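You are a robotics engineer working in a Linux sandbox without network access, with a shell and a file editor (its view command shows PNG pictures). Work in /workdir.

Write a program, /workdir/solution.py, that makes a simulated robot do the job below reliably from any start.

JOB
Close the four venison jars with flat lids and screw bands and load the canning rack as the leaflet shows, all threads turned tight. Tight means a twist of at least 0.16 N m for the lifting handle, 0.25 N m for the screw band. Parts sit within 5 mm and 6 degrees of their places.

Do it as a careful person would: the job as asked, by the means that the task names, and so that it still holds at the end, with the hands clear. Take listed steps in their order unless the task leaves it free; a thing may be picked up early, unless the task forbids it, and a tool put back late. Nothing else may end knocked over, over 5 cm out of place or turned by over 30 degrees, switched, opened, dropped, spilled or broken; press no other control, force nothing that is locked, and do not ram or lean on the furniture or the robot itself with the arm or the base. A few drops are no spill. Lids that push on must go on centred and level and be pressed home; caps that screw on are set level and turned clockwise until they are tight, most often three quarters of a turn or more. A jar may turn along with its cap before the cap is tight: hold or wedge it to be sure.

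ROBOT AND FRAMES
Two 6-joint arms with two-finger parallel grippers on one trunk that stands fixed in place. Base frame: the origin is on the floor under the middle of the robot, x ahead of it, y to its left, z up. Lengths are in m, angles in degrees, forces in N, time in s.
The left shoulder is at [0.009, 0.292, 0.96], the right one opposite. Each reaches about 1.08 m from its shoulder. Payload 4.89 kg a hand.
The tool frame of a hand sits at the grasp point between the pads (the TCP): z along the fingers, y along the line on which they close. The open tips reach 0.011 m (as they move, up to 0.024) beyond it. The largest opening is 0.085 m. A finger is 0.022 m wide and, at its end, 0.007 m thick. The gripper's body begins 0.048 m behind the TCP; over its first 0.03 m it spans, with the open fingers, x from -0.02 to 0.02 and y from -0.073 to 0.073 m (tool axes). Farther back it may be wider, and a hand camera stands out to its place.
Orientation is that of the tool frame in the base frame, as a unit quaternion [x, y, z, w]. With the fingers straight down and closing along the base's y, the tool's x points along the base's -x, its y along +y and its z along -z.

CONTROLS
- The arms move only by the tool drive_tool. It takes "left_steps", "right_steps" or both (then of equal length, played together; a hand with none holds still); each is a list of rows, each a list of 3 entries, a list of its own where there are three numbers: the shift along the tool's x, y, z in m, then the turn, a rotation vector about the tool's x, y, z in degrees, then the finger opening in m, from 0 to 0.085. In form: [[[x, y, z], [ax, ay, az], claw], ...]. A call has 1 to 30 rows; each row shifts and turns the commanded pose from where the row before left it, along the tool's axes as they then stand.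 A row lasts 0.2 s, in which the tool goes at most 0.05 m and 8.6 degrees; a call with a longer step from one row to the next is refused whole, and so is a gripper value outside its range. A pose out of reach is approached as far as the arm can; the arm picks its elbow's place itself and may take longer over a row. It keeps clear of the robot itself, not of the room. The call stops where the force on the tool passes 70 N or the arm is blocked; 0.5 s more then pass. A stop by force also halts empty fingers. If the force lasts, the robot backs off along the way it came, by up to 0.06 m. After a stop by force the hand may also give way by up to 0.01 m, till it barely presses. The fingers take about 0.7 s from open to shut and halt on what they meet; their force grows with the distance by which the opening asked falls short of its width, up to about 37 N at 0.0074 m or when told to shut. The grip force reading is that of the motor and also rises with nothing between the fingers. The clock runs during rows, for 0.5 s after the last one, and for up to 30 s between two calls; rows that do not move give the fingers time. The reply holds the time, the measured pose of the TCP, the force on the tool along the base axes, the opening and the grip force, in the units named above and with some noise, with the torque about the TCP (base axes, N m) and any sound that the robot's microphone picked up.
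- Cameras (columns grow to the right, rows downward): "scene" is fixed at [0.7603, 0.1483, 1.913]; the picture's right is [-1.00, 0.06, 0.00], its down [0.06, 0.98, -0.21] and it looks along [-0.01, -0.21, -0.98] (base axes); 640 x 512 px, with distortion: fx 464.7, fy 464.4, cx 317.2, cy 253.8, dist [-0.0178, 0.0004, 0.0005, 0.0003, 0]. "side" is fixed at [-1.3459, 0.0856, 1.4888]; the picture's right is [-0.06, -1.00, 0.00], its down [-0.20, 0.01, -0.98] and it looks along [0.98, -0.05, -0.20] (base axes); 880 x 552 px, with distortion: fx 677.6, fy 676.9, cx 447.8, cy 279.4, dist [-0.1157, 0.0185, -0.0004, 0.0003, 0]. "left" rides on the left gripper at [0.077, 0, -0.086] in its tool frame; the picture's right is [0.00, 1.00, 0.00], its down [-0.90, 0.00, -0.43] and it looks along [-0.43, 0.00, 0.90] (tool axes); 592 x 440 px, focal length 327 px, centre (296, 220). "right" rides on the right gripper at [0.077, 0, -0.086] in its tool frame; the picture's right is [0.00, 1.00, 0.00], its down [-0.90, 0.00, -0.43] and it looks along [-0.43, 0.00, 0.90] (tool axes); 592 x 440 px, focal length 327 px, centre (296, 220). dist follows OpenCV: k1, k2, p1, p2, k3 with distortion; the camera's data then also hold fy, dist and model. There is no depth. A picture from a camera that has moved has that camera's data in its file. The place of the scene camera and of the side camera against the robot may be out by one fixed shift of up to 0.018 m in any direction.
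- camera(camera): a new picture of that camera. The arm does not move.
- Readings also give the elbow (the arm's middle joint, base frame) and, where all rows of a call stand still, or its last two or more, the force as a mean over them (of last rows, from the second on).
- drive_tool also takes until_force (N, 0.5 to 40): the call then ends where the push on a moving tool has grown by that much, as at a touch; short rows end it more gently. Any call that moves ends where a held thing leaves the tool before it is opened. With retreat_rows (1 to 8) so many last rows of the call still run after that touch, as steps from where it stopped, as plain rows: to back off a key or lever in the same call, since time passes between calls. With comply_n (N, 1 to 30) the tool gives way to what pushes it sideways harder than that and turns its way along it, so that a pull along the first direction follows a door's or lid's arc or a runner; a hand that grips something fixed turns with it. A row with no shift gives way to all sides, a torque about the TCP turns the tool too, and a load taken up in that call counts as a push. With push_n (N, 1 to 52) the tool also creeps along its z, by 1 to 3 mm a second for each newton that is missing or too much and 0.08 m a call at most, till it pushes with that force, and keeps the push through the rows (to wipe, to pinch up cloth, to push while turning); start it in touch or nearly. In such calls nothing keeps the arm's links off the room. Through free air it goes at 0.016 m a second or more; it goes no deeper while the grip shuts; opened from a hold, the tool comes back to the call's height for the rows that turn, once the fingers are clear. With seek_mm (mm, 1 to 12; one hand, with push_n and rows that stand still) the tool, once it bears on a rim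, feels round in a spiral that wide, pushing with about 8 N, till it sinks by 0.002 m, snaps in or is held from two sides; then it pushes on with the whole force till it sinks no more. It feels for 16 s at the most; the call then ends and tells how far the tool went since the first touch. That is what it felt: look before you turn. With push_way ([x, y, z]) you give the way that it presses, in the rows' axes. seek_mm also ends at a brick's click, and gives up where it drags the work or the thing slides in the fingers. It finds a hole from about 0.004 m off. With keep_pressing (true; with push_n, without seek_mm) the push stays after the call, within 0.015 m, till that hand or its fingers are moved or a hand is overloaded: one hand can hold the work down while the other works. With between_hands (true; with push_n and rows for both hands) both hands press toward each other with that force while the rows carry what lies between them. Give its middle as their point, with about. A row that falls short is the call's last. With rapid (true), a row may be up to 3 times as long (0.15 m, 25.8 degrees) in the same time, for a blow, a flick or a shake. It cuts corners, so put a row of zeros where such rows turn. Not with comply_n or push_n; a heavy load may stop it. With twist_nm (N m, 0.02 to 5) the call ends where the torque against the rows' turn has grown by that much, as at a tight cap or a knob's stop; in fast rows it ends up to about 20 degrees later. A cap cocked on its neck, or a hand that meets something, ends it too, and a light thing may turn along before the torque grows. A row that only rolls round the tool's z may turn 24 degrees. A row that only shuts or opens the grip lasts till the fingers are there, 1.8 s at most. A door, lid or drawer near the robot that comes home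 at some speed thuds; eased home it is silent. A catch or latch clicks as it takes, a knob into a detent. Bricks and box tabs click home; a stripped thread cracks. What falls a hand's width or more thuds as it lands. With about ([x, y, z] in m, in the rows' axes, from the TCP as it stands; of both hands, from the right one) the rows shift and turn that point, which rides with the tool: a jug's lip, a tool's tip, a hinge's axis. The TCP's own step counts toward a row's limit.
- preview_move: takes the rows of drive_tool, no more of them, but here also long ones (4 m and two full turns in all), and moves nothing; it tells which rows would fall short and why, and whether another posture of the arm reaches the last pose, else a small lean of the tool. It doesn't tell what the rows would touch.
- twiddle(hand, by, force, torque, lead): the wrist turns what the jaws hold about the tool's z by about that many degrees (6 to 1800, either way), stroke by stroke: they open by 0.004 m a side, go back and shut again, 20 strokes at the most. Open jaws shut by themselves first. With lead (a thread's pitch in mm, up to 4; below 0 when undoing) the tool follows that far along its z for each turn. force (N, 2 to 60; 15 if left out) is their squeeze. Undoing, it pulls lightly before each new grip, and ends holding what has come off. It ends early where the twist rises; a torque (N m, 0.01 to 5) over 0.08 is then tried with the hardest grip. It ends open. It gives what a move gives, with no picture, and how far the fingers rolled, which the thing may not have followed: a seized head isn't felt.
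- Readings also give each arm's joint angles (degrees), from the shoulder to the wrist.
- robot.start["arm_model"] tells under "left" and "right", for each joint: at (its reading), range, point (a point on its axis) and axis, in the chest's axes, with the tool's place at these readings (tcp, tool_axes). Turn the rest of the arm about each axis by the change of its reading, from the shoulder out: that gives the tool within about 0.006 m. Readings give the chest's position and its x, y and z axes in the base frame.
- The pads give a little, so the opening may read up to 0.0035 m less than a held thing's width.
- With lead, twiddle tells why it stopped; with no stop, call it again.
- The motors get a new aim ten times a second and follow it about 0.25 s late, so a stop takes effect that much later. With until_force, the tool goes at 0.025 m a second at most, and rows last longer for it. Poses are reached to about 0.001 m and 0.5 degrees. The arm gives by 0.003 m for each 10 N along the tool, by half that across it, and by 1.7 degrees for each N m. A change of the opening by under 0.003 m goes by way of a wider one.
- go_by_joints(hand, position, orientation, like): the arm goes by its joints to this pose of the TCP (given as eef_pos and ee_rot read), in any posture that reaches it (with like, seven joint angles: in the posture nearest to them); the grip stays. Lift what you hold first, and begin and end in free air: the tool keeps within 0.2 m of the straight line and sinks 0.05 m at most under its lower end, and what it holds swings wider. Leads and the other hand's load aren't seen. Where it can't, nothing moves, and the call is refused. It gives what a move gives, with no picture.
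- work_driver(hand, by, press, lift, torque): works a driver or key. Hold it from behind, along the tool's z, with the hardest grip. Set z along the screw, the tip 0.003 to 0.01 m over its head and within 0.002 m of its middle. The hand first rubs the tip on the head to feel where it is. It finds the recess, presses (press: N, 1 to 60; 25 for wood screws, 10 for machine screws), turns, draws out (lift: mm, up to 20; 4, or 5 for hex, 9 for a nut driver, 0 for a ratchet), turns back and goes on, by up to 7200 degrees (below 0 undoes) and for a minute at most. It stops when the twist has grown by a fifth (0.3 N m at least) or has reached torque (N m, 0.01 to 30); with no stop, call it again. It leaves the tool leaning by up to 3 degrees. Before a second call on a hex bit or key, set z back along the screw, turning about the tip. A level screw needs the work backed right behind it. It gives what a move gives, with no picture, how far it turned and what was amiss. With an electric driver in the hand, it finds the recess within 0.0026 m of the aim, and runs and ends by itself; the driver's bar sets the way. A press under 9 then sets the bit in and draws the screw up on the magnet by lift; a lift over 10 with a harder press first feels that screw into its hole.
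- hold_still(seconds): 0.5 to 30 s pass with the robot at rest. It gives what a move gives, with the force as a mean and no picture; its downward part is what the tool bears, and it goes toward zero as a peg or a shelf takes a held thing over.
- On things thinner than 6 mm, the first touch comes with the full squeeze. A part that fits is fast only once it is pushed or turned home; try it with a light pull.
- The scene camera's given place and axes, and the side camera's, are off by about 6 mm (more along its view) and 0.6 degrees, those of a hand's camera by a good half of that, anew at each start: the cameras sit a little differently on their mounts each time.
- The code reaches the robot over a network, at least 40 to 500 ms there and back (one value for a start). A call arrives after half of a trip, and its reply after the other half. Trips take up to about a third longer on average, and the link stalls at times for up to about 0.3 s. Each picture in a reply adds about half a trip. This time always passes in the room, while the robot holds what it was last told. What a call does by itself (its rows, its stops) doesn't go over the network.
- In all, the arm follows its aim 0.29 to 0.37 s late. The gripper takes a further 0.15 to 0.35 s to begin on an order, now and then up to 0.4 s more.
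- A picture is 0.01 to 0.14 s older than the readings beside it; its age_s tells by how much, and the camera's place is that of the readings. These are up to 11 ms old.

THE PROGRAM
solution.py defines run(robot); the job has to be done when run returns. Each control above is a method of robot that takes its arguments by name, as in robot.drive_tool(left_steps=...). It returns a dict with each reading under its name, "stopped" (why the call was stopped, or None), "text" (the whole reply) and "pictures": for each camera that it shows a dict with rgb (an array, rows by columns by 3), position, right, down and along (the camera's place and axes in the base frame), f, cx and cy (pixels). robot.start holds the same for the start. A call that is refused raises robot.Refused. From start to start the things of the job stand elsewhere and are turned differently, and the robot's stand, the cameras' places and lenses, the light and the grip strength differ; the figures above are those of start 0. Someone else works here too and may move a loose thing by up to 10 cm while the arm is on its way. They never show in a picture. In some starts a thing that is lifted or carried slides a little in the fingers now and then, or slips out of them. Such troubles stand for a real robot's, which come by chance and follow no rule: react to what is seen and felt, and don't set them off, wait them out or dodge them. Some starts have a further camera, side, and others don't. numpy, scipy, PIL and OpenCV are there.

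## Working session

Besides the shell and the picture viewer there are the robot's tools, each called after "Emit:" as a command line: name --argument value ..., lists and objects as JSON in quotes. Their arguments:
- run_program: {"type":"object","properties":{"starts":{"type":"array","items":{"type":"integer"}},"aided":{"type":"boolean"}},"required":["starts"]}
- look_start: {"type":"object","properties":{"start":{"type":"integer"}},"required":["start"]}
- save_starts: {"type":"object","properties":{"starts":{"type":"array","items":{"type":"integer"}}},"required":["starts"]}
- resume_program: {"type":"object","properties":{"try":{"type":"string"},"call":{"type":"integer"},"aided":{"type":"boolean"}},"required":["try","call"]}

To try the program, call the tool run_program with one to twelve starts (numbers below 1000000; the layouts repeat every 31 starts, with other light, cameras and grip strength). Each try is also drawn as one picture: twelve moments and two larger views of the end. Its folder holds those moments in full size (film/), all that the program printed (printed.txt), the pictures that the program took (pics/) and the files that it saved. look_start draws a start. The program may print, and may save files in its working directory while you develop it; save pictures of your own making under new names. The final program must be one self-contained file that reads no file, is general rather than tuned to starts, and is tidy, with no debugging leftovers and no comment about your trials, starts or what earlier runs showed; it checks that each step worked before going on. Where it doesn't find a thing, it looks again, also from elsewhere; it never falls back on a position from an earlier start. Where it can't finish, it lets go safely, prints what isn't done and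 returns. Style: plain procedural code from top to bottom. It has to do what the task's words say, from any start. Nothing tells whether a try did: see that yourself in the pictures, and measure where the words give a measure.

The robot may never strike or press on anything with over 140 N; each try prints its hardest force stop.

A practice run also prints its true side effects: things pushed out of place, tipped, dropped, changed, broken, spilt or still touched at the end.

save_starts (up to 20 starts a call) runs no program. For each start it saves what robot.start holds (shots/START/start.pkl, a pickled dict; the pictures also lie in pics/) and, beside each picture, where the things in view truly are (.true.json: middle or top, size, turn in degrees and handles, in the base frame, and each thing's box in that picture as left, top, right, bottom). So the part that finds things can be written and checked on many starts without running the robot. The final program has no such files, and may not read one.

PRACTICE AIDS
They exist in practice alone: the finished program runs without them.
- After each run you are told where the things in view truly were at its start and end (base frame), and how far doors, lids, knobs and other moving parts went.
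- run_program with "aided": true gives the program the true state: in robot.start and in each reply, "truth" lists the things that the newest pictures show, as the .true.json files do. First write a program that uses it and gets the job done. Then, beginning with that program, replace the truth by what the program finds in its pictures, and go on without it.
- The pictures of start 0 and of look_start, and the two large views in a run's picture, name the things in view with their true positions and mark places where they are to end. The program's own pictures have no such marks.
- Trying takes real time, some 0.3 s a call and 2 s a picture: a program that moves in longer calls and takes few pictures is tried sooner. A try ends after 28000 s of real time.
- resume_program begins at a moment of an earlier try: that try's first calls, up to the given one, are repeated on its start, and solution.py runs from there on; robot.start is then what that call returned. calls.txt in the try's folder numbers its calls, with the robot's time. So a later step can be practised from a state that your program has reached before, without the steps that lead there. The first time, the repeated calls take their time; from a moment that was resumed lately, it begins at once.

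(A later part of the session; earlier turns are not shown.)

```bash
cd /workdir; for s in 3 4 6 7; do echo "=== $s"; grep -v "settled\|cal p\|start p" runs/020_start$s/printed.txt | cut -c1-230 | sed 's/ q=.*//' | head -32; done
```

```text
=== 3
[4, 4, 4]
width 0.0592
{'name': 'venison jar', 'centre': [0.751, 0.022, 1.008], 'size': [0.06, 0.06, 0.092], 'yaw': 78.0, 'tilt': 1, 'foot_top_z': [0.962, 1.055]}
[85.5 62] left STOP stopped in row 16 (left hand): the force on the tool changed by as much as was asked; the commanded pose now lies on the row's line, as far along as the tool got p=[0.7497 0.0223 0.9879] F=[-0.7, -0.3, -0.8] M=
[85.5 62] left peck 0 sunk 22.2 p=[0.7497 0.0223 0.9879] F=[-0.7, -0.3, -0.8] M=[0.05, 0.01, -0.03] w=0.0592
JAR True {'name': 'venison jar', 'centre': [0.75, 0.022, 0.966], 'size': [0.06, 0.06, 0.092], 'yaw': 79.0, 'tilt': 0, 'foot_top_z': [0.92, 1.012]}
width 0.0594
[102.9 73] left STOP stopped in row 5 (left hand): the held thing left the tool; the commanded pose is now the measured one p=[0.4668 0.1008 1.0999] F=[0.1, 0.0, -0.1] M=[0.01, 0.0, 0.0] w=0.0001
{'name': 'venison jar', 'centre': [0.75, 0.022, 0.966], 'size': [0.06, 0.06, 0.092], 'yaw': 79.0, 'tilt': 0, 'foot_top_z': [0.92, 1.012]}
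[120.6 85] left peck 0 sunk 27.1 p=[ 0.6196 -0.1051  1.0249] F=[0.3, -0.7, 0.6] M=[-0.02, -0.02, 0.0] w=0.0001
JAR True {'name': 'venison jar', 'centre': [0.75, 0.022, 0.966], 'size': [0.06, 0.06, 0.092], 'yaw': 79.0, 'tilt': 0, 'foot_top_z': [0.92, 1.012]}
width 0.0595
{'name': 'venison jar', 'centre': [0.621, 0.021, 1.01], 'size': [0.06, 0.06, 0.092], 'yaw': 141.0, 'tilt': 0, 'foot_top_z': [0.963, 1.056]}
[156.4 110] left STOP stopped in row 16 (left hand): the force on the tool changed by as much as was asked; the commanded pose now lies on the row's line, as far along as the tool got p=[0.6204 0.0236 0.9875] F=[0.5, 1.1, -1.5] M=
[156.4 110] left peck 0 sunk 22.9 p=[0.6204 0.0236 0.9875] F=[0.5, 1.1, -1.5] M=[0.0, 0.01, -0.01] w=0.0595
JAR True {'name': 'venison jar', 'centre': [0.621, 0.024, 0.966], 'size': [0.06, 0.06, 0.092], 'yaw': 141.0, 'tilt': 0, 'foot_top_z': [0.92, 1.012]}
width 0.0595
{'name': 'venison jar', 'centre': [0.684, 0.089, 1.01], 'size': [0.06, 0.06, 0.092], 'yaw': 74.0, 'tilt': 1, 'foot_top_z': [0.963, 1.056]}
[190.9 133] left STOP stopped in row 16 (left hand): the force on the tool changed by as much as was asked; the commanded pose now lies on the row's line, as far along as the tool got p=[0.6868 0.089  0.9872] F=[-0.6, 0.6, -1.6] M
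[190.9 133] left peck 0 sunk 22.4 p=[0.6868 0.089  0.9872] F=[-0.6, 0.6, -1.6] M=[-0.08, 0.0, 0.03] w=0.0595
JAR True {'name': 'venison jar', 'centre': [0.686, 0.089, 0.966], 'size': [0.06, 0.06, 0.092], 'yaw': 74.0, 'tilt': 0, 'foot_top_z': [0.92, 1.012]}
[212.0 146] right down [-0.4767  1.0137 -0.5798] p=[ 0.9695 -0.1011  0.9524] F=[-1.3, 0.2, -0.1] M=[-0.02, -0.01, 0.02] w=0.0722
width 0.0545
[214.3 147] right gripped p=[ 0.9695 -0.1011  0.9527] F=[-0.7, -0.7, -0.2] M=[0.0, -0.02, 0.0] w=0.0545
{'name': 'flat lid', 'centre': [0.904, -0.095, 1.068], 'size': [0.054, 0.054, 0.005], 'yaw': -45.0, 'tilt': 1, 'foot_top_z': [1.065, 1.071]}
{'name': 'flat lid', 'centre': [0.626, 0.088, 1.043], 'size': [0.054, 0.054, 0.005], 'yaw': -38.0, 'tilt': 2, 'foot_top_z': [1.04, 1.047]}
[229.2 159] right set sunk 3.4 p=[0.6865 0.0894 1.0322] F=[-0.5, -0.3, 2.3] M=[-0.03, 0.03, 0.03] w=0.0545
ON {'name': 'flat lid', 'centre': [0.686, 0.089, 1.011], 'size': [0.054, 0.054, 0.005], 'yaw': -38.0, 'tilt': 0, 'foot_top_z': [1.009, 1.014]} {'name': 'venison jar', 'centre': [0.686, 0.089, 0.966], 'size': [0.06, 0.06, 0.092], '
[241.7 166] right down [-0.7511 -0.1924  0.928 ] p=[ 1.024  -0.1612  0.9533] F=[-0.2, 0.4, -0.7] M=[-0.01, 0.03, -0.04] w=0.0722
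width 0.0546
[244.3 167] right gripped p=[ 1.024  -0.1611  0.9535] F=[-0.5, -0.5, 0.0] M=[0.01, 0.02, -0.06] w=0.0546
{'name': 'flat lid', 'centre': [0.933, -0.142, 1.043], 'size': [0.054, 0.054, 0.005], 'yaw': -45.0, 'tilt': 1, 'foot_top_z': [1.04, 1.046]}
=== 4
[4, 4, 4]
width 0.0597
{'name': 'venison jar', 'centre': [0.735, 0.003, 1.006], 'size': [0.06, 0.06, 0.092], 'yaw': 42.0, 'tilt': 1, 'foot_top_z': [0.959, 1.052]}
[87.0 67] left STOP stopped in row 16 (left hand): the force on the tool changed by as much as was asked; the commanded pose now lies on the row's line, as far along as the tool got p=[0.7282 0.0007 0.9882] F=[0.0, 0.9, -2.2] M=[0
[87.0 67] left peck 0 sunk 22.6 p=[0.7282 0.0007 0.9882] F=[0.0, 0.9, -2.2] M=[0.05, 0.0, 0.01] w=0.0597
JAR True {'name': 'venison jar', 'centre': [0.731, 0.001, 0.966], 'size': [0.06, 0.06, 0.092], 'yaw': 42.0, 'tilt': 0, 'foot_top_z': [0.92, 1.012]}
width 0.059
{'name': 'venison jar', 'centre': [0.675, -0.067, 1.006], 'size': [0.06, 0.06, 0.092], 'yaw': -7.0, 'tilt': 0, 'foot_top_z': [0.96, 1.052]}
[124.5 99] left STOP stopped in row 16 (left hand): the force on the tool changed by as much as was asked; the commanded pose now lies on the row's line, as far along as the tool got p=[ 0.667  -0.064   0.9877] F=[0.5, -0.1, -2.6]
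[124.5 99] left peck 0 sunk 21.7 p=[ 0.667  -0.064   0.9877] F=[0.5, -0.1, -2.6] M=[0.01, 0.03, -0.01] w=0.059
JAR True {'name': 'venison jar', 'centre': [0.669, -0.064, 0.966], 'size': [0.06, 0.06, 0.092], 'yaw': -7.0, 'tilt': 0, 'foot_top_z': [0.92, 1.012]}
width 0.0599
[143.4 111] left STOP stopped in row 5 (left hand): the held thing left the tool; the commanded pose is now the measured one p=[0.509  0.2618 1.1015] F=[0.7, -0.8, 0.5] M=[-0.01, 0.01, 0.0] w=0.0001
{'name': 'venison jar', 'centre': [0.669, -0.064, 0.966], 'size': [0.06, 0.06, 0.092], 'yaw': -7.0, 'tilt': 0, 'foot_top_z': [0.92, 1.012]}
[160.6 121] left peck 0 sunk 24.3 p=[0.5357 0.0581 1.0286] F=[-0.6, -0.4, -1.2] M=[0.0, -0.01, -0.01] w=0.0001
JAR True {'name': 'venison jar', 'centre': [0.669, -0.064, 0.966], 'size': [0.06, 0.06, 0.092], 'yaw': -7.0, 'tilt': 0, 'foot_top_z': [0.92, 1.012]}
width 0.0592
{'name': 'venison jar', 'centre': [0.664, 0.064, 1.011], 'size': [0.06, 0.06, 0.092], 'yaw': 146.0, 'tilt': 0, 'foot_top_z': [0.964, 1.057]}
[196.5 146] left STOP stopped in row 16 (left hand): the force on the tool changed by as much as was asked; the commanded pose now lies on the row's line, as far along as the tool got p=[0.6677 0.0649 0.9894] F=[0.3, 0.6, -2.0] M=
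[196.5 146] left peck 0 sunk 22.4 p=[0.6677 0.0649 0.9894] F=[0.3, 0.6, -2.0] M=[0.0, 0.0, -0.01] w=0.0592
JAR True {'name': 'venison jar', 'centre': [0.666, 0.065, 0.966], 'size': [0.06, 0.06, 0.092], 'yaw': 146.0, 'tilt': 0, 'foot_top_z': [0.92, 1.012]}
[215.9 158] right down [ 0.7738 -0.2654  2.4438] p=[ 0.9552 -0.0844  0.9554] F=[-0.5, 0.2, -0.8] M=[-0.04, 0.03, -0.03] w=0.0721
width 0.0537
[218.0 159] right gripped p=[ 0.9552 -0.0843  0.9557] F=[0.0, 0.0, 0.3] M=[0.0, -0.01, 0.0] w=0.0537
{'name': 'flat lid', 'centre': [0.889, -0.076, 1.066], 'size': [0.054, 0.054, 0.005], 'yaw': -32.0, 'tilt': 2, 'foot_top_z': [1.062, 1.069]}
{'name': 'flat lid', 'centre': [0.604, 0.062, 1.041], 'size': [0.054, 0.054, 0.005], 'yaw': -28.0, 'tilt': 2, 'foot_top_z': [1.038, 1.044]}
[233.7 172] right STOP stopped in row 10 (right hand): the force on the tool changed by as much as was asked; the commanded pose now lies on the row's line, as far along as the tool got p=[0.6676 0.0651 1.0349] F=[-0.2, 0.2, 0.3] 
[233.7 172] right set sunk 3.0 p=[0.6676 0.0651 1.0349] F=[-0.2, 0.2, 0.3] M=[-0.01, -0.01, -0.03] w=0.0537
ON {'name': 'flat lid', 'centre': [0.666, 0.065, 1.011], 'size': [0.054, 0.054, 0.005], 'yaw': -27.0, 'tilt': 0, 'foot_top_z': [1.009, 1.014]} {'name': 'venison jar', 'centre': [0.666, 0.065, 0.966], 'size': [0.06, 0.06, 0.092], '
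[248.3 181] right down [-0.0204 -2.213   0.728 ] p=[ 1.0207 -0.1294  0.9531] F=[0.4, 1.5, 0.1] M=[0.04, -0.02, 0.0] w=0.0722
width 0.054
[250.4 182] right gripped p=[ 1.021  -0.129   0.9528] F=[-0.3, 0.9, 0.6] M=[0.04, 0.0, 0.0] w=0.054
=== 6
[4, 4, 4]
width 0.0601
{'name': 'venison jar', 'centre': [0.743, 0.025, 1.009], 'size': [0.06, 0.06, 0.092], 'yaw': 49.0, 'tilt': 0, 'foot_top_z': [0.962, 1.055]}
[78.0 59] left STOP stopped in row 16 (left hand): the force on the tool changed by as much as was asked; the commanded pose now lies on the row's line, as far along as the tool got p=[0.7444 0.0235 0.9881] F=[-0.4, 0.4, -1.9] M=[
[78.0 59] left peck 0 sunk 22.4 p=[0.7444 0.0235 0.9881] F=[-0.4, 0.4, -1.9] M=[0.03, -0.01, -0.02] w=0.0601
JAR True {'name': 'venison jar', 'centre': [0.744, 0.024, 0.966], 'size': [0.06, 0.06, 0.092], 'yaw': 48.0, 'tilt': 0, 'foot_top_z': [0.92, 1.012]}
width 0.0596
{'name': 'venison jar', 'centre': [0.68, -0.041, 1.005], 'size': [0.06, 0.06, 0.092], 'yaw': -49.0, 'tilt': 0, 'foot_top_z': [0.959, 1.051]}
[108.3 84] left STOP stopped in row 16 (left hand): the force on the tool changed by as much as was asked; the commanded pose now lies on the row's line, as far along as the tool got p=[ 0.6823 -0.042   0.9894] F=[0.1, 0.8, -2.6] 
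[108.3 84] left peck 0 sunk 22.1 p=[ 0.6823 -0.042   0.9894] F=[0.1, 0.8, -2.6] M=[-0.03, -0.01, 0.02] w=0.0596
JAR True {'name': 'venison jar', 'centre': [0.681, -0.042, 0.966], 'size': [0.06, 0.06, 0.092], 'yaw': -49.0, 'tilt': 0, 'foot_top_z': [0.92, 1.012]}
width 0.0596
{'name': 'venison jar', 'centre': [0.614, 0.019, 1.006], 'size': [0.06, 0.06, 0.092], 'yaw': 178.0, 'tilt': 0, 'foot_top_z': [0.96, 1.052]}
[139.2 106] left STOP stopped in row 16 (left hand): the force on the tool changed by as much as was asked; the commanded pose now lies on the row's line, as far along as the tool got p=[0.6138 0.0216 0.9895] F=[-0.6, 0.0, -2.9] M
[139.2 106] left peck 0 sunk 22.2 p=[0.6138 0.0216 0.9895] F=[-0.6, 0.0, -2.9] M=[-0.03, 0.0, -0.02] w=0.0596
JAR True {'name': 'venison jar', 'centre': [0.614, 0.021, 0.966], 'size': [0.06, 0.06, 0.092], 'yaw': 177.0, 'tilt': 0, 'foot_top_z': [0.92, 1.012]}
width 0.0601
{'name': 'venison jar', 'centre': [0.679, 0.088, 1.008], 'size': [0.06, 0.06, 0.092], 'yaw': 90.0, 'tilt': 0, 'foot_top_z': [0.962, 1.055]}
[172.6 128] left STOP stopped in row 15 (left hand): the force on the tool changed by as much as was asked; the commanded pose now lies on the row's line, as far along as the tool got p=[0.6761 0.0883 0.9885] F=[-0.6, 0.0, -2.4] M
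[172.6 128] left peck 0 sunk 21.9 p=[0.6761 0.0883 0.9885] F=[-0.6, 0.0, -2.4] M=[0.0, -0.04, 0.02] w=0.0601
JAR True {'name': 'venison jar', 'centre': [0.677, 0.088, 0.966], 'size': [0.06, 0.06, 0.092], 'yaw': 90.0, 'tilt': 0, 'foot_top_z': [0.92, 1.012]}
[193.8 140] right down [0.3504 0.4211 0.6282] p=[ 0.9655 -0.0917  0.9536] F=[-0.7, 0.4, 0.6] M=[-0.01, 0.0, 0.0] w=0.0725
width 0.054
[195.6 141] right gripped p=[ 0.9655 -0.0917  0.9536] F=[0.0, 0.1, 0.1] M=[0.0, 0.0, -0.01] w=0.054
{'name': 'flat lid', 'centre': [0.902, -0.085, 1.065], 'size': [0.054, 0.054, 0.005], 'yaw': -56.0, 'tilt': 1, 'foot_top_z': [1.062, 1.069]}
{'name': 'flat lid', 'centre': [0.616, 0.087, 1.045], 'size': [0.054, 0.054, 0.005], 'yaw': -50.0, 'tilt': 1, 'foot_top_z': [1.042, 1.048]}
[208.6 152] right STOP stopped in row 10 (right hand): the force on the tool changed by as much as was asked; the commanded pose now lies on the row's line, as far along as the tool got p=[0.6766 0.0874 1.0332] F=[0.2, -0.1, 1.5] 
[208.6 152] right set sunk 2.7 p=[0.6766 0.0874 1.0332] F=[0.2, -0.1, 1.5] M=[0.02, -0.04, -0.02] w=0.054
ON {'name': 'flat lid', 'centre': [0.676, 0.087, 1.011], 'size': [0.054, 0.054, 0.005], 'yaw': -50.0, 'tilt': 0, 'foot_top_z': [1.009, 1.014]} {'name': 'venison jar', 'centre': [0.677, 0.088, 0.966], 'size': [0.06, 0.06, 0.092], '
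[221.2 159] right down [0.1702 1.295  0.1602] p=[ 1.0095 -0.1622  0.953 ] F=[-0.1, 1.1, -0.3] M=[0.01, 0.0, 0.02] w=0.0718
width 0.0535
[223.4 161] right gripped p=[ 1.0095 -0.1622  0.9529] F=[0.1, 0.4, -0.5] M=[-0.01, -0.01, -0.02] w=0.0535
=== 7
[4, 4, 4]
width 0.0599
{'name': 'venison jar', 'centre': [0.71, 0.054, 1.007], 'size': [0.06, 0.06, 0.092], 'yaw': 53.0, 'tilt': 0, 'foot_top_z': [0.961, 1.054]}
[96.2 68] left STOP stopped in row 16 (left hand): the force on the tool changed by as much as was asked; the commanded pose now lies on the row's line, as far along as the tool got p=[0.7066 0.052  0.9876] F=[0.5, -0.2, -2.3] M=[
[96.2 68] left peck 0 sunk 22.4 p=[0.7066 0.052  0.9876] F=[0.5, -0.2, -2.3] M=[0.0, 0.01, 0.02] w=0.0596
JAR True {'name': 'venison jar', 'centre': [0.707, 0.052, 0.966], 'size': [0.06, 0.06, 0.092], 'yaw': 53.0, 'tilt': 0, 'foot_top_z': [0.92, 1.012]}
width 0.0596
{'name': 'venison jar', 'centre': [0.649, -0.018, 1.007], 'size': [0.06, 0.06, 0.092], 'yaw': 132.0, 'tilt': 0, 'foot_top_z': [0.961, 1.053]}
[129.4 97] left STOP stopped in row 16 (left hand): the force on the tool changed by as much as was asked; the commanded pose now lies on the row's line, as far along as the tool got p=[ 0.6462 -0.0165  0.9889] F=[0.0, 0.3, -2.3] 
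[129.4 97] left peck 0 sunk 21.7 p=[ 0.6462 -0.0165  0.9889] F=[0.0, 0.3, -2.3] M=[-0.04, 0.0, 0.0] w=0.0596
JAR True {'name': 'venison jar', 'centre': [0.646, -0.017, 0.966], 'size': [0.06, 0.06, 0.092], 'yaw': 132.0, 'tilt': 0, 'foot_top_z': [0.92, 1.012]}
width 0.0598
[152.2 111] left STOP stopped in row 5 (left hand): the held thing left the tool; the commanded pose is now the measured one p=[0.4849 0.2703 1.0983] F=[-0.3, -0.9, 0.2] M=[0.03, 0.05, 0.01] w=0.0
{'name': 'venison jar', 'centre': [0.646, -0.017, 0.966], 'size': [0.06, 0.06, 0.092], 'yaw': 132.0, 'tilt': 0, 'foot_top_z': [0.92, 1.012]}
[171.9 122] left peck 0 sunk 25.9 p=[0.5078 0.1018 1.0259] F=[0.5, 0.5, 0.2] M=[0.04, -0.03, -0.02] w=0.0
JAR True {'name': 'venison jar', 'centre': [0.646, -0.017, 0.966], 'size': [0.06, 0.06, 0.092], 'yaw': 132.0, 'tilt': 0, 'foot_top_z': [0.92, 1.012]}
MOVED jar 0.0915478017212866
width 0.0599
[198.7 138] left STOP stopped in row 5 (left hand): the held thing left the tool; the commanded pose is now the measured one p=[0.5682 0.2946 1.0999] F=[-0.3, 0.0, -0.9] M=[0.02, 0.03, -0.02] w=0.0
{'name': 'venison jar', 'centre': [0.707, 0.052, 0.966], 'size': [0.06, 0.06, 0.092], 'yaw': 53.0, 'tilt': 0, 'foot_top_z': [0.92, 1.012]}
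[218.0 150] left peck 0 sunk 26.1 p=[0.5698 0.1713 1.0275] F=[-0.1, -0.3, -0.9] M=[0.04, 0.0, 0.01] w=0.0
JAR True {'name': 'venison jar', 'centre': [0.707, 0.052, 0.966], 'size': [0.06, 0.06, 0.092], 'yaw': 53.0, 'tilt': 0, 'foot_top_z': [0.92, 1.012]}
[243.4 164] right down [-1.281   0.1932  0.7994] p=[ 0.9536 -0.0468  0.9538] F=[-0.2, -0.1, 0.9] M=[-0.01, -0.02, -0.02] w=0.072
width 0.0544
[245.9 166] right gripped p=[ 0.9536 -0.0467  0.9536] F=[0.4, -0.1, 0.5] M=[0.01, 0.02, 0.0] w=0.0544
{'name': 'flat lid', 'centre': [0.884, -0.042, 1.064], 'size': [0.054, 0.054, 0.005], 'yaw': -54.0, 'tilt': 0, 'foot_top_z': [1.061, 1.067]}
{'name': 'flat lid', 'centre': [0.581, 0.106, 1.042], 'size': [0.054, 0.054, 0.005], 'yaw': -47.0, 'tilt': 0, 'foot_top_z': [1.04, 1.045]}
[264.5 179] right STOP stopped in row 10 (right hand): the force on the tool changed by as much as was asked; the commanded pose now lies on the row's line, as far along as the tool got p=[0.7067 0.052  1.0327] F=[0.3, -0.1, 1.1] 
[264.5 179] right set sunk 2.4 p=[0.7067 0.052  1.0327] F=[0.3, -0.1, 1.1] M=[-0.01, 0.0, -0.02] w=0.0544
ON {'name': 'flat lid', 'centre': [0.708, 0.052, 1.011], 'size': [0.054, 0.054, 0.005], 'yaw': -47.0, 'tilt': 0, 'foot_top_z': [1.009, 1.014]} {'name': 'venison jar', 'centre': [0.707, 0.052, 0.966], 'size': [0.06, 0.06, 0.092], '
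[281.1 189] right down [-0.1752 -0.0189  0.2087] p=[ 1.0011 -0.1165  0.9529] F=[1.2, 0.2, -0.5] M=[-0.02, 0.0, 0.01] w=0.0721
width 0.0535
```

View /workdir/runs/020_start6/film.png

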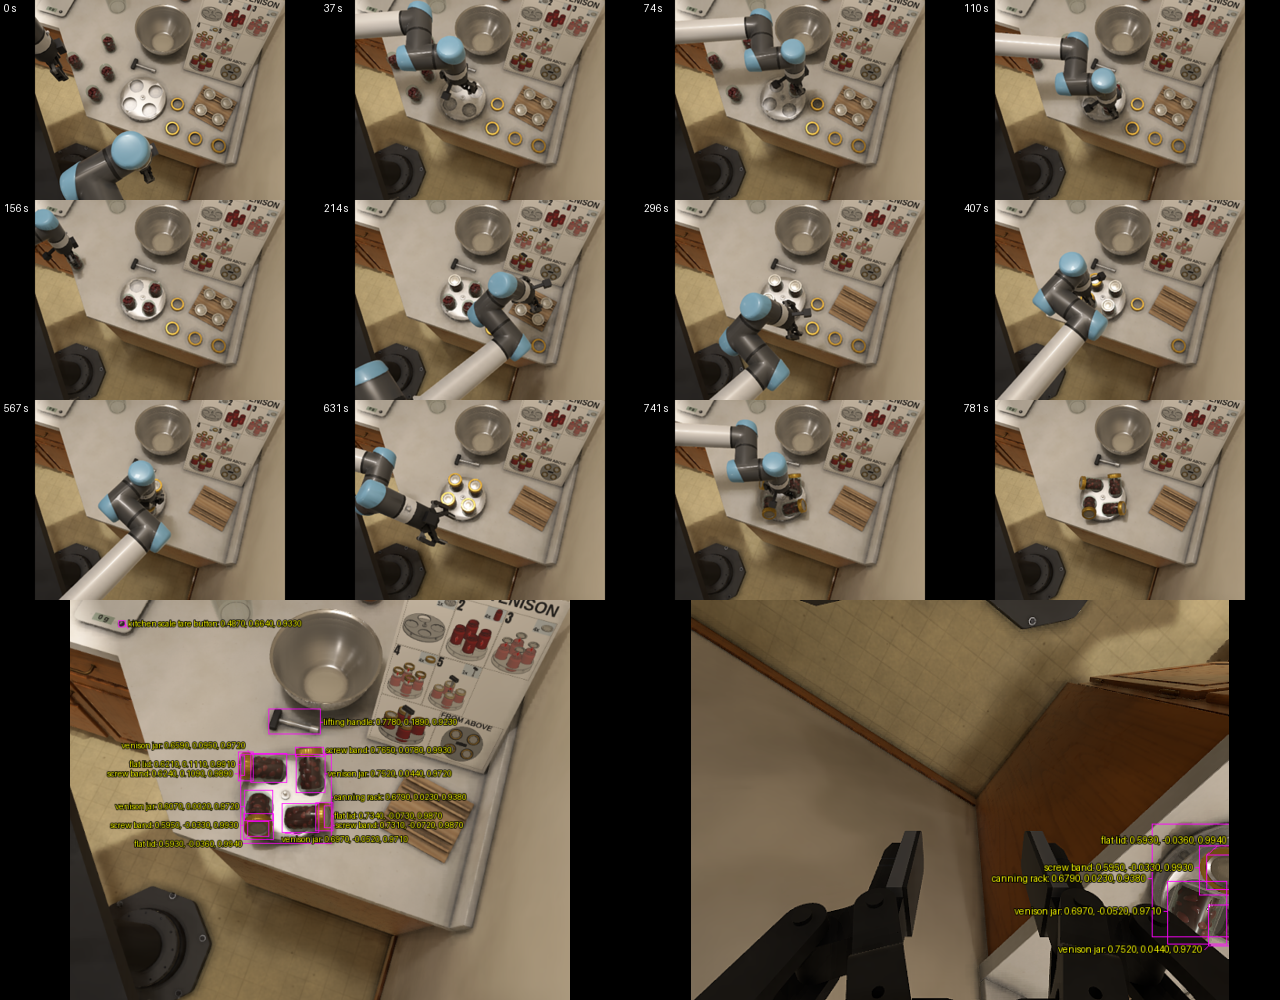

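```bash
cd /workdir; for s in 3 4 5 6 7 8 9 10; do echo "=== $s"; grep -n "left the tool\|MOVED\|^width" runs/020_start$s/printed.txt | sed 's/ q=.*//; s/the commanded pose is now the measured one//; s/F=.*w=/w=/' | cut -c1-170 | tr '\n' '|' | sed 's/|[0-9]*:width/ /g' | tr '|' '\n'; done
```

```text
=== 3
17:width 0.0592  0.0594
25:[102.9 73] left STOP stopped in row 5 (left hand): the held thing left the tool;  p=[0.4668 0.1008 1.0999] w=0.0001  0.0595  0.0595  0.0545  0.0546  0.0541  0.0544  0.0616
97:[375.3 260] right STOP stopped in row 2 (right hand): the held thing left the tool;  p=[0.6861 0.089  1.0482] w=0.0435
106:[408.2 289] right STOP stopped in row 3 (right hand): the held thing left the tool;  p=[0.6853 0.0893 1.0487] w=0.043  0.0618
122:[460.2 328] right STOP stopped in row 2 (right hand): the held thing left the tool;  p=[0.6211 0.0242 1.0461] w=0.0442
131:[492.4 355] right STOP stopped in row 3 (right hand): the held thing left the tool;  p=[0.6227 0.0232 1.053 ] w=0.0419  0.0617
147:[545.0 394] right STOP stopped in row 2 (right hand): the held thing left the tool;  p=[0.7492 0.0226 1.0499] w=0.0436
156:[576.0 429] right STOP stopped in row 3 (right hand): the held thing left the tool;  p=[0.7514 0.0209 1.0501] w=0.0439  0.0616
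172:[632.3 502] right STOP stopped in row 2 (right hand): the held thing left the tool;  p=[0.7528 0.024  1.0587] w=0.0472
181:[662.9 555] right STOP stopped in row 2 (right hand): the held thing left the tool;  p=[0.7533 0.0243 1.0611] w=0.0389  0.0559
=== 4
17:width 0.0597  0.059  0.0599
32:[143.4 111] left STOP stopped in row 5 (left hand): the held thing left the tool;  p=[0.509  0.2618 1.1015] w=0.0001  0.0592  0.0537  0.054  0.0535  0.0546  0.0619
97:[376.3 277] right STOP stopped in row 2 (right hand): the held thing left the tool;  p=[0.6648 0.0645 1.047 ] w=0.0442
106:[408.2 308] right STOP stopped in row 3 (right hand): the held thing left the tool;  p=[0.6633 0.0644 1.05  ] w=0.0576  0.0612
121:[460.8 352] right STOP stopped in row 2 (right hand): the held thing left the tool;  p=[ 0.6687 -0.0642  1.0499] w=0.0445
130:[491.1 383] right STOP stopped in row 3 (right hand): the held thing left the tool;  p=[ 0.6687 -0.0636  1.0504] w=0.0578  0.0616
146:[541.2 419] right STOP stopped in row 2 (right hand): the held thing left the tool;  p=[0.7309 0.0031 1.0452] w=0.0442
155:[569.6 450] right STOP stopped in row 3 (right hand): the held thing left the tool;  p=[0.7305 0.003  1.046 ] w=0.0365  0.0619
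171:[625.9 526] right STOP stopped in row 2 (right hand): the held thing left the tool;  p=[ 0.6709 -0.0634  1.0594] w=0.0437
180:[654.2 572] right STOP stopped in row 2 (right hand): the held thing left the tool;  p=[ 0.6675 -0.0613  1.0615] w=0.0437  0.056
=== 5
17:width 0.0593  0.0597  0.0595  0.0599  0.0543  0.0542  0.0543  0.0537  0.0619
96:[404.0 291] right STOP stopped in row 2 (right hand): the held thing left the tool;  p=[0.564  0.0501 1.0488] w=0.0441
105:[431.7 320] right STOP stopped in row 3 (right hand): the held thing left the tool;  p=[0.5634 0.0496 1.0382] w=0.0441  0.0617
121:[488.4 361] right STOP stopped in row 2 (right hand): the held thing left the tool;  p=[ 0.4988 -0.0152  1.0462] w=0.0433
130:[518.3 387] right STOP stopped in row 3 (right hand): the held thing left the tool;  p=[ 0.5006 -0.0151  1.0379] w=0.0428  0.0615
145:[576.1 427] right STOP stopped in row 2 (right hand): the held thing left the tool;  p=[ 0.6296 -0.0145  1.0494] w=0.0437
154:[602.6 459] right STOP stopped in row 3 (right hand): the held thing left the tool;  p=[ 0.6293 -0.0128  1.0477] w=0.0438  0.062
170:[659.7 507] right STOP stopped in row 2 (right hand): the held thing left the tool;  p=[ 0.5648 -0.0796  1.0471] w=0.0435
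179:[688.3 542] right STOP stopped in row 3 (right hand): the held thing left the tool;  p=[ 0.5646 -0.0787  1.0381] w=0.0431  0.0557
=== 6
17:width 0.0601  0.0596  0.0596  0.0601  0.054  0.0535  0.0544  0.0539  0.0623
106:[364.7 276] right STOP stopped in row 3 (right hand): the held thing left the tool;  p=[0.6776 0.0904 1.0392] w=0.0423  0.0618
121:[415.1 314] right STOP stopped in row 2 (right hand): the held thing left the tool;  p=[0.6124 0.0209 1.0457] w=0.0468
130:[442.0 338] right STOP stopped in row 3 (right hand): the held thing left the tool;  p=[0.6145 0.0215 1.0379] w=0.0438  0.0609
145:[491.8 374] right STOP stopped in row 2 (right hand): the held thing left the tool;  p=[0.7446 0.0245 1.05  ] w=0.0443
154:[520.9 401] right STOP stopped in row 3 (right hand): the held thing left the tool;  p=[0.7442 0.024  1.0533] w=0.0429  0.0621
177:[593.5 474] right STOP stopped in row 3 (right hand): the held thing left the tool;  p=[ 0.6809 -0.0386  1.05  ] w=0.0468  0.0
182:[613.0 489] left STOP stopped in row 3 (left hand): the held thing left the tool;  p=[0.7119 0.2113 0.9798] w=0.0
=== 7
17:width 0.0599  0.0596  0.0598
32:[152.2 111] left STOP stopped in row 5 (left hand): the held thing left the tool;  p=[0.4849 0.2703 1.0983] w=0.0
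37:MOVED jar 0.0915478017212866  0.0599
40:[198.7 138] left STOP stopped in row 5 (left hand): the held thing left the tool;  p=[0.5682 0.2946 1.0999] w=0.0  0.0544  0.0535  0.0543  0.054  0.062
98:[427.9 296] right STOP stopped in row 2 (right hand): the held thing left the tool;  p=[0.707  0.051  1.0493] w=0.0442
107:[460.3 329] right STOP stopped in row 3 (right hand): the held thing left the tool;  p=[0.7099 0.0506 1.0513] w=0.0438  0.0612
122:[518.2 373] right STOP stopped in row 2 (right hand): the held thing left the tool;  p=[ 0.6461 -0.0163  1.0504] w=0.0443
131:[549.0 405] right STOP stopped in row 3 (right hand): the held thing left the tool;  p=[ 0.6461 -0.0149  1.0546] w=0.0496  0.062
146:[597.4 453] right STOP stopped in row 3 (right hand): the held thing left the tool;  p=[0.7073 0.0516 1.0575] w=0.0445
156:[630.6 507] right STOP stopped in row 2 (right hand): the held thing left the tool;  p=[0.7102 0.0498 1.059 ] w=0.0343  0.0608
172:[690.3 580] right STOP stopped in row 2 (right hand): the held thing left the tool;  p=[ 0.6464 -0.0149  1.0576] w=0.0436
181:[722.1 638] right STOP stopped in row 2 (right hand): the held thing left the tool;  p=[ 0.6474 -0.0142  1.0596] w=0.0435  0.0558
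=== 8
17:width 0.0601  0.06  0.0601  0.0586  0.0548  0.0545  0.0546  0.0541  0.0612
100:[370.3 265] right STOP stopped in row 2 (right hand): the held thing left the tool;  p=[0.5708 0.1195 1.0441] w=0.0435
106:[392.9 284] right STOP stopped in row 3 (right hand): the held thing left the tool;  p=[0.5728 0.1168 0.9997] w=0.0873  0.0618
124:[446.9 326] right STOP stopped in row 2 (right hand): the held thing left the tool;  p=[0.5116 0.0479 1.0491] w=0.0441
129:[468.6 344] right STOP stopped in row 6 (right hand): the held thing left the tool;  p=[0.5122 0.0445 1.0057] w=0.0875  0.0615
148:[525.8 387] right STOP stopped in row 2 (right hand): the held thing left the tool;  p=[0.6419 0.0603 1.0505] w=0.0438
157:[554.6 415] right STOP stopped in row 3 (right hand): the held thing left the tool;  p=[0.6428 0.0615 1.0383] w=0.043  0.0608
173:[608.8 464] right STOP stopped in row 2 (right hand): the held thing left the tool;  p=[ 0.582 -0.009  1.049] w=0.0433
182:[637.1 497] right STOP stopped in row 1 (right hand): the held thing left the tool;  p=[ 0.578  -0.0121  1.0061] w=0.0877  0.056
=== 9
17:width 0.0594  0.06  0.0603  0.0595  0.054  0.0539  0.0538  0.0541  0.0623
104:[393.1 288] right STOP stopped in row 3 (right hand): the held thing left the tool;  p=[0.6245 0.1651 1.0503] w=0.0437  0.0617
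119:[441.4 325] right STOP stopped in row 2 (right hand): the held thing left the tool;  p=[0.5567 0.0974 1.0486] w=0.0477
128:[467.8 350] right STOP stopped in row 3 (right hand): the held thing left the tool;  p=[0.5582 0.0959 1.0466] w=0.0439  0.0606
143:[517.5 385] right STOP stopped in row 2 (right hand): the held thing left the tool;  p=[0.6853 0.097  1.0473] w=0.044
152:[545.4 412] right STOP stopped in row 3 (right hand): the held thing left the tool;  p=[0.6867 0.0967 1.0474] w=0.0441  0.0615
168:[598.1 455] right STOP stopped in row 2 (right hand): the held thing left the tool;  p=[0.6232 0.0312 1.049 ] w=0.0444
177:[627.0 488] right STOP stopped in row 3 (right hand): the held thing left the tool;  p=[0.6241 0.0324 1.0369] w=0.0594  0.0559
=== 10
17:width 0.0594
23:MOVED jar 0.08319254774317233  0.0596  0.0594  0.0599  0.0541  0.0535  0.0544  0.0536  0.0611
97:[355.1 272] right STOP stopped in row 2 (right hand): the held thing left the tool;  p=[0.6314 0.1722 1.0498] w=0.044
106:[379.7 297] right STOP stopped in row 3 (right hand): the held thing left the tool;  p=[0.6325 0.1734 1.0385] w=0.0429  0.0609
129:[458.2 364] right STOP stopped in row 3 (right hand): the held thing left the tool;  p=[0.569  0.107  1.0384] w=0.0439  0.0621
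144:[507.7 399] right STOP stopped in row 2 (right hand): the held thing left the tool;  p=[0.6995 0.111  1.0488] w=0.0439
153:[534.8 426] right STOP stopped in row 3 (right hand): the held thing left the tool;  p=[0.6995 0.1093 1.0379] w=0.0438  0.062
177:[610.8 498] right STOP stopped in row 3 (right hand): the held thing left the tool;  p=[0.6352 0.0399 1.0537] w=0.0435  0.056
```

```bash
cd /workdir; for s in 3 5 8 9 10; do echo "=== $s"; grep  "band touch\|rolled\|right tight" runs/020_start$s/printed.txt | sed 's/ q=.*//' | awk '{print}' | python -c "
import sys,re
out=[]
for l in sys.stdin:
    z=re.search(r'p=\[ *\S+ +\S+ +(\S+?) *\]',l).group(1); F=eval(re.search(r'F=(\[.*?\])',l).group(1)); M=eval(re.search(r'M=(\[.*?\])',l).group(1))
    tag='T' if 'touch' in l else 'R' if 'rolled' in l else 't'
    out.append(f'{tag}{z}' + ('' if tag=='T' else f'/{M[2]}/{(F[0]**2+F[1]**2)**.5:.0f}'))
for i in range(0,len(out),8): print(' '.join(out[i:i+8]))
"; done
```

```text
=== 3
T1.0433 R1.0393/0.05/1 T1.0396 R1.0371/0.16/2 t1.036/0.24/5 t1.0354/0.24/5 t1.0357/0.23/6 t1.0349/0.34/7
T1.0433 R1.0395/0.02/2 T1.0394 R1.0371/0.14/0 t1.0358/0.21/2 t1.0354/0.39/4 t1.0354/0.41/4 t1.0352/0.41/5
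T1.0432 R1.0417/0.12/0 T1.0423 R1.0415/0.15/1 t1.0402/0.25/3 t1.04/0.37/3 t1.04/0.43/6 t1.0399/0.34/3
T1.0574 R1.0568/0.14/1 T1.0585 R1.0569/0.13/6 t1.0539/0.5/12 t1.0538/0.35/10 t1.0543/0.47/13 t1.0543/0.36/10
=== 5
T1.0435 R1.0389/0.07/1 T1.0396 R1.037/0.12/3 t1.0362/0.37/4 t1.0362/0.38/6 t1.0362/0.37/6 t1.0362/0.35/5
T1.0432 R1.0385/0.06/1 T1.0398 R1.0372/0.1/1 t1.0362/0.37/4 t1.0357/0.35/4 t1.0357/0.44/4 t1.0357/0.36/5
T1.0433 R1.0391/0.05/1 T1.0396 R1.037/0.08/2 t1.0362/0.39/4 t1.0362/0.33/6 t1.0361/0.43/5 t1.0362/0.3/6
T1.0433 R1.039/0.02/2 T1.0395 R1.0374/0.17/2 t1.0362/0.3/6 t1.0361/0.36/5 t1.0361/0.35/6 t1.0361/0.49/5
=== 8
T1.043 R1.0393/0.06/1 T1.0397 R1.0369/0.12/2 t0.9989/0.07/14 t0.9997/-0.06/1 t0.9892/0.41/14 t0.9893/0.49/12
T1.0432 R1.0391/0.04/1 T1.0396 R1.0372/0.11/1 t1.0057/0.02/2 t0.9888/0.27/25 t0.9876/0.72/36 t0.9877/0.52/39
T1.0433 R1.0389/0.06/1 T1.0395 R1.037/0.11/2 t1.0358/0.41/8 t1.0357/0.43/8 t1.0357/0.39/7 t1.0357/0.4/7
T1.0433 R1.0391/0.03/4 T1.0396 R1.0372/0.04/2 t1.0104/0.31/9 t1.0099/0.44/11 t1.0093/0.38/16 t1.0026/0.43/32
=== 9
T1.0434 R1.0391/0.02/0 T1.0396 R1.037/0.14/0 t1.0357/0.39/5 t1.0357/0.34/6 t1.0357/0.45/6 t1.0357/0.39/7
T1.0432 R1.0389/0.06/1 T1.0395 R1.0371/0.15/0 t1.0361/0.34/5 t1.0359/0.41/6 t1.0359/0.34/5 t1.0359/0.35/6
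T1.0434 R1.0391/0.02/1 T1.0396 R1.0371/0.16/1 t1.0358/0.33/4 t1.0356/0.33/2 t1.0355/0.25/1 t1.0353/0.34/1
T1.0435 R1.0391/0.05/4 T1.0396 R1.037/0.16/2 t1.0358/0.29/5 t1.0356/0.41/5 t1.0358/0.37/5 t1.0356/0.36/5
=== 10
T1.0432 R1.0391/0.04/1 T1.0396 R1.037/0.06/1 t1.0362/0.32/5 t1.036/0.38/3 t1.036/0.33/4 t1.0359/0.36/3
T1.0434 R1.0393/0.04/1 T1.0396 R1.0371/0.11/1 t1.0361/0.37/6 t1.0361/0.38/5 t1.0361/0.36/8 t1.036/0.41/7
T1.0433 R1.039/0.05/2 T1.0397 R1.0373/0.12/1 t1.036/0.37/5 t1.036/0.36/5 t1.0359/0.37/5 t1.0359/0.31/5
T1.0434 R1.039/0.04/3 T1.0397 R1.0371/0.07/3 t1.0359/0.32/3 t1.0357/0.33/2 t1.0357/0.3/3 t1.036/0.32/1
```

```bash
cd /workdir; ls -lt dev dev/p | head -60; for r in runs/0{0,1}*; do echo $r $(wc -l < $r/calls.txt) ; done; head -5 runs/020_start8/calls.txt | cut -c1-300
```

```text
dev/p:
total 20
-rw-r--r-- 1 agent agent 10157 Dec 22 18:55 aided.py
-rw-r--r-- 1 agent agent  4103 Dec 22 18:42 motion.py

dev:
total 21100
drwxr-xr-x 2 agent agent    4096 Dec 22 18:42 p
-rw-r--r-- 1 agent agent     653 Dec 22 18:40 t6.py
-rw-r--r-- 1 agent agent 2876032 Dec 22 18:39 a.png
-rw-r--r-- 1 agent agent     945 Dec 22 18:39 t5.py
-rw-r--r-- 1 agent agent    1203 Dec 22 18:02 t7.py
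-rw-r--r-- 1 agent agent    3827 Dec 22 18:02 coll.py
-rw-r--r-- 1 agent agent     891 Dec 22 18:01 t8.py
-rw-r--r-- 1 agent agent     589 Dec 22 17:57 t4.py
-rw-r--r-- 1 agent agent    1780 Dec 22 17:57 kin.py
-rw-r--r-- 1 agent agent 1412512 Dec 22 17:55 b.png
-rw-r--r-- 1 agent agent     998 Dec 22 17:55 t3.py
-rw-r--r-- 1 agent agent    4134 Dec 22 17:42 lib1.py
-rw-r--r-- 1 agent agent    1229 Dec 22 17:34 t2.py
-rw-r--r-- 1 agent agent     482 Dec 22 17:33 t1.py
-rw-r--r-- 1 agent agent     766 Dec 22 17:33 geo.py
-rw-r--r-- 1 agent agent     632 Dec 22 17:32 mm.py
-rw-r--r-- 1 agent agent    1977 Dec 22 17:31 lib0.py
-rw-r--r-- 1 agent agent 4307012 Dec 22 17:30 m3.png
-rw-r--r-- 1 agent agent 4332924 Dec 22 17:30 m2.png
-rw-r--r-- 1 agent agent 4257861 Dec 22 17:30 m1.png
-rw-r--r-- 1 agent agent 4338794 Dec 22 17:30 m0.png
-rw-r--r-- 1 agent agent     526 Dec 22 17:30 montage.py
runs/003_start0 2
runs/004_start0 25
runs/005_start0 47
runs/006_start0 57
runs/007_start0 90
runs/008_start0 123
runs/009_start0 157
runs/010_start0 196
runs/011_start0 15
runs/012_start0 240
runs/013_start0 235
runs/014_start0 91
runs/015_start0 161
runs/016_start0 252
runs/017_start0 229
runs/018_start0 274
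runs/019_start2 495
1 2.4 s drive_tool
2 4.5 s drive_tool
3 4.6 s camera
4 7.8 s drive_tool
5 7.9 s camera
```

```bash
cd /workdir; python - <<'E'
import pickle,glob
for s in range(3,11):
    out=[]
    for f in sorted(glob.glob(f'runs/020_start{s}/v*held.pkl')):
        d=pickle.load(open(f,'rb')); h='left' if '_left_' in f else 'right'
        out.append(d['r'][h+'_gripper_force'])
    print(s,out)
E
sed -n 95,108p runs/020_start8/printed.txt | cut -c1-260; cat dev/coll.py
```

```text
3 [25.6, 20.2, 25.3, 25.2, 26.5, 26.0, 25.5, 25.6, 26.0, 25.6, 25.6, 25.6, 26.2]
4 [26.0, 25.5, 21.5, 26.1, 25.8, 25.6, 25.6, 25.6, 25.5, 25.9, 25.6, 25.6, 22.2]
5 [30.1, 30.6, 30.8, 30.3, 31.0, 31.7, 30.2, 30.6, 30.6, 30.4, 30.9, 30.5, 30.7]
6 [37.1, 37.5, 37.2, 37.1, 37.9, 37.9, 37.7, 38.0, 37.5, 37.3, 37.8, 37.7, 28.0]
7 [27.2, 27.2, 20.8, 22.7, 27.7, 27.6, 27.1, 28.1, 27.8, 27.5, 27.5, 27.9, 26.8]
8 [20.4, 21.2, 20.9, 20.7, 20.3, 20.9, 20.5, 20.4, 20.6, 20.8, 20.2, 20.8, 20.8]
9 [35.9, 35.4, 35.4, 35.2, 36.1, 35.3, 35.3, 35.5, 35.4, 35.8, 35.3, 35.2, 35.9]
10 [40.7, 40.0, 40.8, 40.2, 40.2, 40.9, 40.5, 40.8, 40.7, 40.6, 40.9, 40.3, 40.3]
ON {'name': 'screw band', 'centre': [0.571, 0.12, 1.014], 'size': [0.062, 0.062, 0.016], 'yaw': -31.0, 'tilt': 0, 'foot_top_z': [1.006, 1.021]} {'name': 'venison jar', 'centre': [0.571, 0.12, 0.966], 'size': [0.06, 0.06, 0.092], 'yaw': -164.0, 'tilt': 0, 'foot
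[360.4 255] right settled 3 [-0.4 -0.3 -1.1] p=[0.5706 0.1197 1.0507] F=[-0.4, -0.3, -0.3] M=[0.0, 0.01, -0.03] w=0.0445 q=[36.1, 34.3, 0.0, 58.4, 92.6, 89.8, -160.3]
[362.5 256] right STOP stopped in row 7 (right hand): the force on the tool changed by as much as was asked; the commanded pose now lies on the row's line, as far along as the tool got p=[0.5718 0.1193 1.043 ] F=[0.5, -0.6, 1.2] M=[-0.05, -0.02, -0.01] w=0.044
[362.5 256] right band touch p=[0.5718 0.1193 1.043 ] F=[0.5, -0.6, 1.2] M=[-0.05, -0.02, -0.01] w=0.0445 q=[36.1, 34.5, 0.0, 59.1, 93.5, 89.9, -160.3]
[369.3 264] right rolled p=[0.5718 0.1209 1.0393] F=[-0.6, 0.4, 17.8] M=[0.03, 0.06, 0.06] w=0.0453 q=[36.2, 34.6, 0.0, 59.7, 94.5, 90.1, 139.9]
[370.3 265] right STOP stopped in row 2 (right hand): the held thing left the tool; the commanded pose is now the measured one p=[0.5708 0.1195 1.0441] F=[0.1, -0.2, -0.4] M=[0.03, 0.02, 0.01] w=0.0435 q=[36.2, 34.4, 0.0, 59.1, 93.3, 90.0, 139.8]
[379.6 270] right settled 3 [ 0.8 -0.2 -0.6] p=[0.5718 0.1198 1.0512] F=[0.1, 0.0, -0.3] M=[-0.03, 0.02, -0.03] w=0.0435 q=[36.2, 34.6, 0.0, 57.7, 92.0, 90.1, -160.2]
[382.2 271] right STOP stopped in row 10 (right hand): the force on the tool changed by as much as was asked; the commanded pose now lies on the row's line, as far along as the tool got p=[0.5712 0.1206 1.0397] F=[0.3, -0.8, 1.3] M=[0.07, 0.04, 0.01] w=0.0435 
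[382.2 271] right band touch p=[0.5712 0.1206 1.0397] F=[0.3, -0.8, 1.3] M=[0.07, 0.04, 0.01] w=0.0435 q=[36.3, 34.7, 0.0, 59.2, 93.6, 90.1, -160.1]
[387.2 278] right rolled p=[0.5718 0.1214 1.0369] F=[-1.0, -1.3, 17.4] M=[-0.09, 0.08, 0.12] w=0.0454 q=[36.3, 34.6, 0.0, 59.9, 94.8, 90.3, 40.0]
[391.9 283] right tight p=[0.5726 0.1166 0.9989] F=[-1.5, -13.6, 28.9] M=[-0.08, 0.06, 0.07] w=0.0873 q=[36.1, 34.8, 0.0, 65.3, 100.7, 90.4, 51.7]
[392.9 284] right STOP stopped in row 3 (right hand): the held thing left the tool; the commanded pose is now the measured one p=[0.5728 0.1168 0.9997] F=[-0.9, 0.9, 9.7] M=[-0.06, 0.0, -0.06] w=0.0873 q=[36.1, 34.6, 0.0, 65.7, 101.2, 90.6, 53.2]
[392.9 284] right tight p=[0.5728 0.1168 0.9997] F=[-0.9, 0.9, 9.7] M=[-0.06, 0.0, -0.06] w=0.0873 q=[36.1, 34.6, 0.0, 65.7, 101.2, 90.6, 53.2]
[394.9 286] right tight p=[0.5753 0.1139 0.9892] F=[-3.2, -13.3, 45.8] M=[-0.2, 0.21, 0.41] w=0.0881 q=[35.9, 34.9, 0.0, 66.9, 102.9, 91.0, 64.2]
from kin import *
def tip(w): return np.interp(w,[0,18,54,62,85],[24,24.1,20.2,18.3,10.8])
def boxes(w):
    t=tip(w); B=[]
    for s in(1,-1):
        for b in [((-11,w/2,t-40),(11,w/2+7,t)),((-11,w/2,t-50),(11,w/2+13,t-18)),((-19,w/2-5,-70),(19,w/2+33,t-42)),((-19,0,-95),(19,72,-55))]:
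            lo,hi=np.array(b[0],float),np.array(b[1],float)
            if s<0: lo[1],hi[1]=-hi[1],-lo[1]
            B.append((lo,hi))
    for b in [((-20,-40,-102),(20,40,-48)),((-38,-38,-140),(38,38,-78)),((-55,-17,-120),(-30,17,-86)),((64,-16,-114),(99,16,-84)),((30,-16,-120),(80,16,-100))]:
        B.append((np.array(b[0],float),np.array(b[1],float)))
    return [(a/1000,b/1000) for a,b in B]
def boxpts(B,step=0.008):
    P=[]
    for lo,hi in B:
        g=np.stack(np.meshgrid(*[np.linspace(lo[i],hi[i],max(2,int((hi[i]-lo[i])/step)+2)) for i in range(3)]),-1).reshape(-1,3)
        m=((g==lo)|(g==hi)).sum(1)>=2
        P.append(g[m])
    return np.vstack(P)
def sdf_boxes(B,X):
    d=np.full(len(X),9.)
    for lo,hi in B:
        q=np.maximum(lo-X,X-hi); d=np.minimum(d,np.linalg.norm(np.maximum(q,0),axis=1)+np.minimum(q.max(1),0))
    return d
def links(h,q):
    t,T,P,A=fk(h,q)
    wc=t-0.242*T[:,2]
    segs=[(t-0.12*T[:,2],t-0.27*T[:,2],0.04),(wc,P[4]-0.03*(wc-P[4])/0.1,0.04),(P[4],P[3]+(P[3]-P[4])*0.25,0.042),(P[3],P[2],0.042),(P[2],P[2]+(P[1]-P[0]),0.06),(P[2]+(P[1]-P[0]),P[1],0.056)]
    S=[]
    for a,b,r in segs:
        for k in np.linspace(0,1,max(2,int(np.linalg.norm(b-a)/0.02))): S.append(np.r_[a+k*(b-a),r])
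    return np.array(S)
def sdf_cyl(X,c,r,z0,z1):
    q=np.stack([np.linalg.norm(X[:,:2]-c[:2],axis=1)-r,np.maximum(z0-X[:,2],X[:,2]-z1)],1)
def ikc(h,p,R):
    """ik with continuation from the start posture; returns q"""
    m=AM[h]; q=np.array([m['at'][j] for j in J],float); t,T,_,_=fk(h,q)
    z0,z1=T[:,2],R[:,2]; ax=np.cross(z0,z1); an=np.arccos(np.clip(z0@z1,-1,1)); ax=ax/max(np.linalg.norm(ax),1e-9)
    for k in np.linspace(0.25,1,4):
        q=ik(h,t+(p-t)*k,rot(ax,an*k)@T,q)
        if q is None: return None
    q=ik(h,p,R,q) if False else q
    t,T,_,_=fk(h,q); roll=np.degrees(np.arctan2(R[:,0]@T[:,1],R[:,0]@T[:,0]))
    sg=np.sign(fk(h,q)[3][5]@T[:,2]); q[5]=(q[5]+sg*roll+180)%360-180
    return q
def slabs(w):
    """(x0,x1, (y,z) a, (y,z) b, half thickness) rounded slabs in mm"""
    t=tip(w); S=[]; g=w/2
    for s in(1,-1):
        for x,a,b,r in [(11,(g+3.5,t-3.5),(g+3.5,t-38),3.5),(9,(g+9,t-11),(g+9,t-40),4),(13,(g+8,t-45),(g+27,t-52),6.5),
                        (13,(g+27,t-52),(64,t-99),6.5),(19.5,(g+8,t-45),(12.7,-77),6.5),(8,(30,-84),(62,t-98),7)]:
            S.append((-x,x,(s*a[0],a[1]),(s*b[0],b[1]),r))
    S+=[(-19,19,(-18,-54),(18,-54),6),(-19,19,(-20,-80),(20,-80),20),(-55,-30,(0,-101),(0,-105),17),(64,99,(0,-100),(0,-99),17),(35,70,(0,-112),(0,-120),8)]
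    return S
def slabpts(S,step=4):
    P=[]
    for x0,x1,a,b,r in S:
        a,b=np.array(a,float),np.array(b,float)
        for x in np.linspace(x0,x1,max(2,int((x1-x0)/step/2))):
            for k in np.linspace(0,1,max(2,int(np.linalg.norm(b-a)/step))):
                for an in np.arange(0,6.28,0.785): P.append([x,*(a+k*(b-a)+r*np.array([np.cos(an),np.sin(an)]))])
    for z in np.arange(-290,-100,12.6):
        for an in np.arange(0,6.28,0.3): P.append([38*np.cos(an),38*np.sin(an),z])
    return np.array(P)/1000
def sdf_hand(S,X):
    X=X*1000; d=sdf_cyl(X,np.zeros(2),38,-290,-102)
    for x0,x1,a,b,r in S:
        a,b=np.array(a,float),np.array(b,float); v=X[:,1:]-a; k=np.clip(v@(b-a)/((b-a)@(b-a)),0,1)
        q=np.stack([np.linalg.norm(v-k[:,None]*(b-a),axis=1)-r,np.maximum(x0-X[:,0],X[:,0]-x1)],1)
        d=np.minimum(d,np.linalg.norm(np.maximum(q,0),axis=1)+np.minimum(q.max(1),0))
    return d/1000
```

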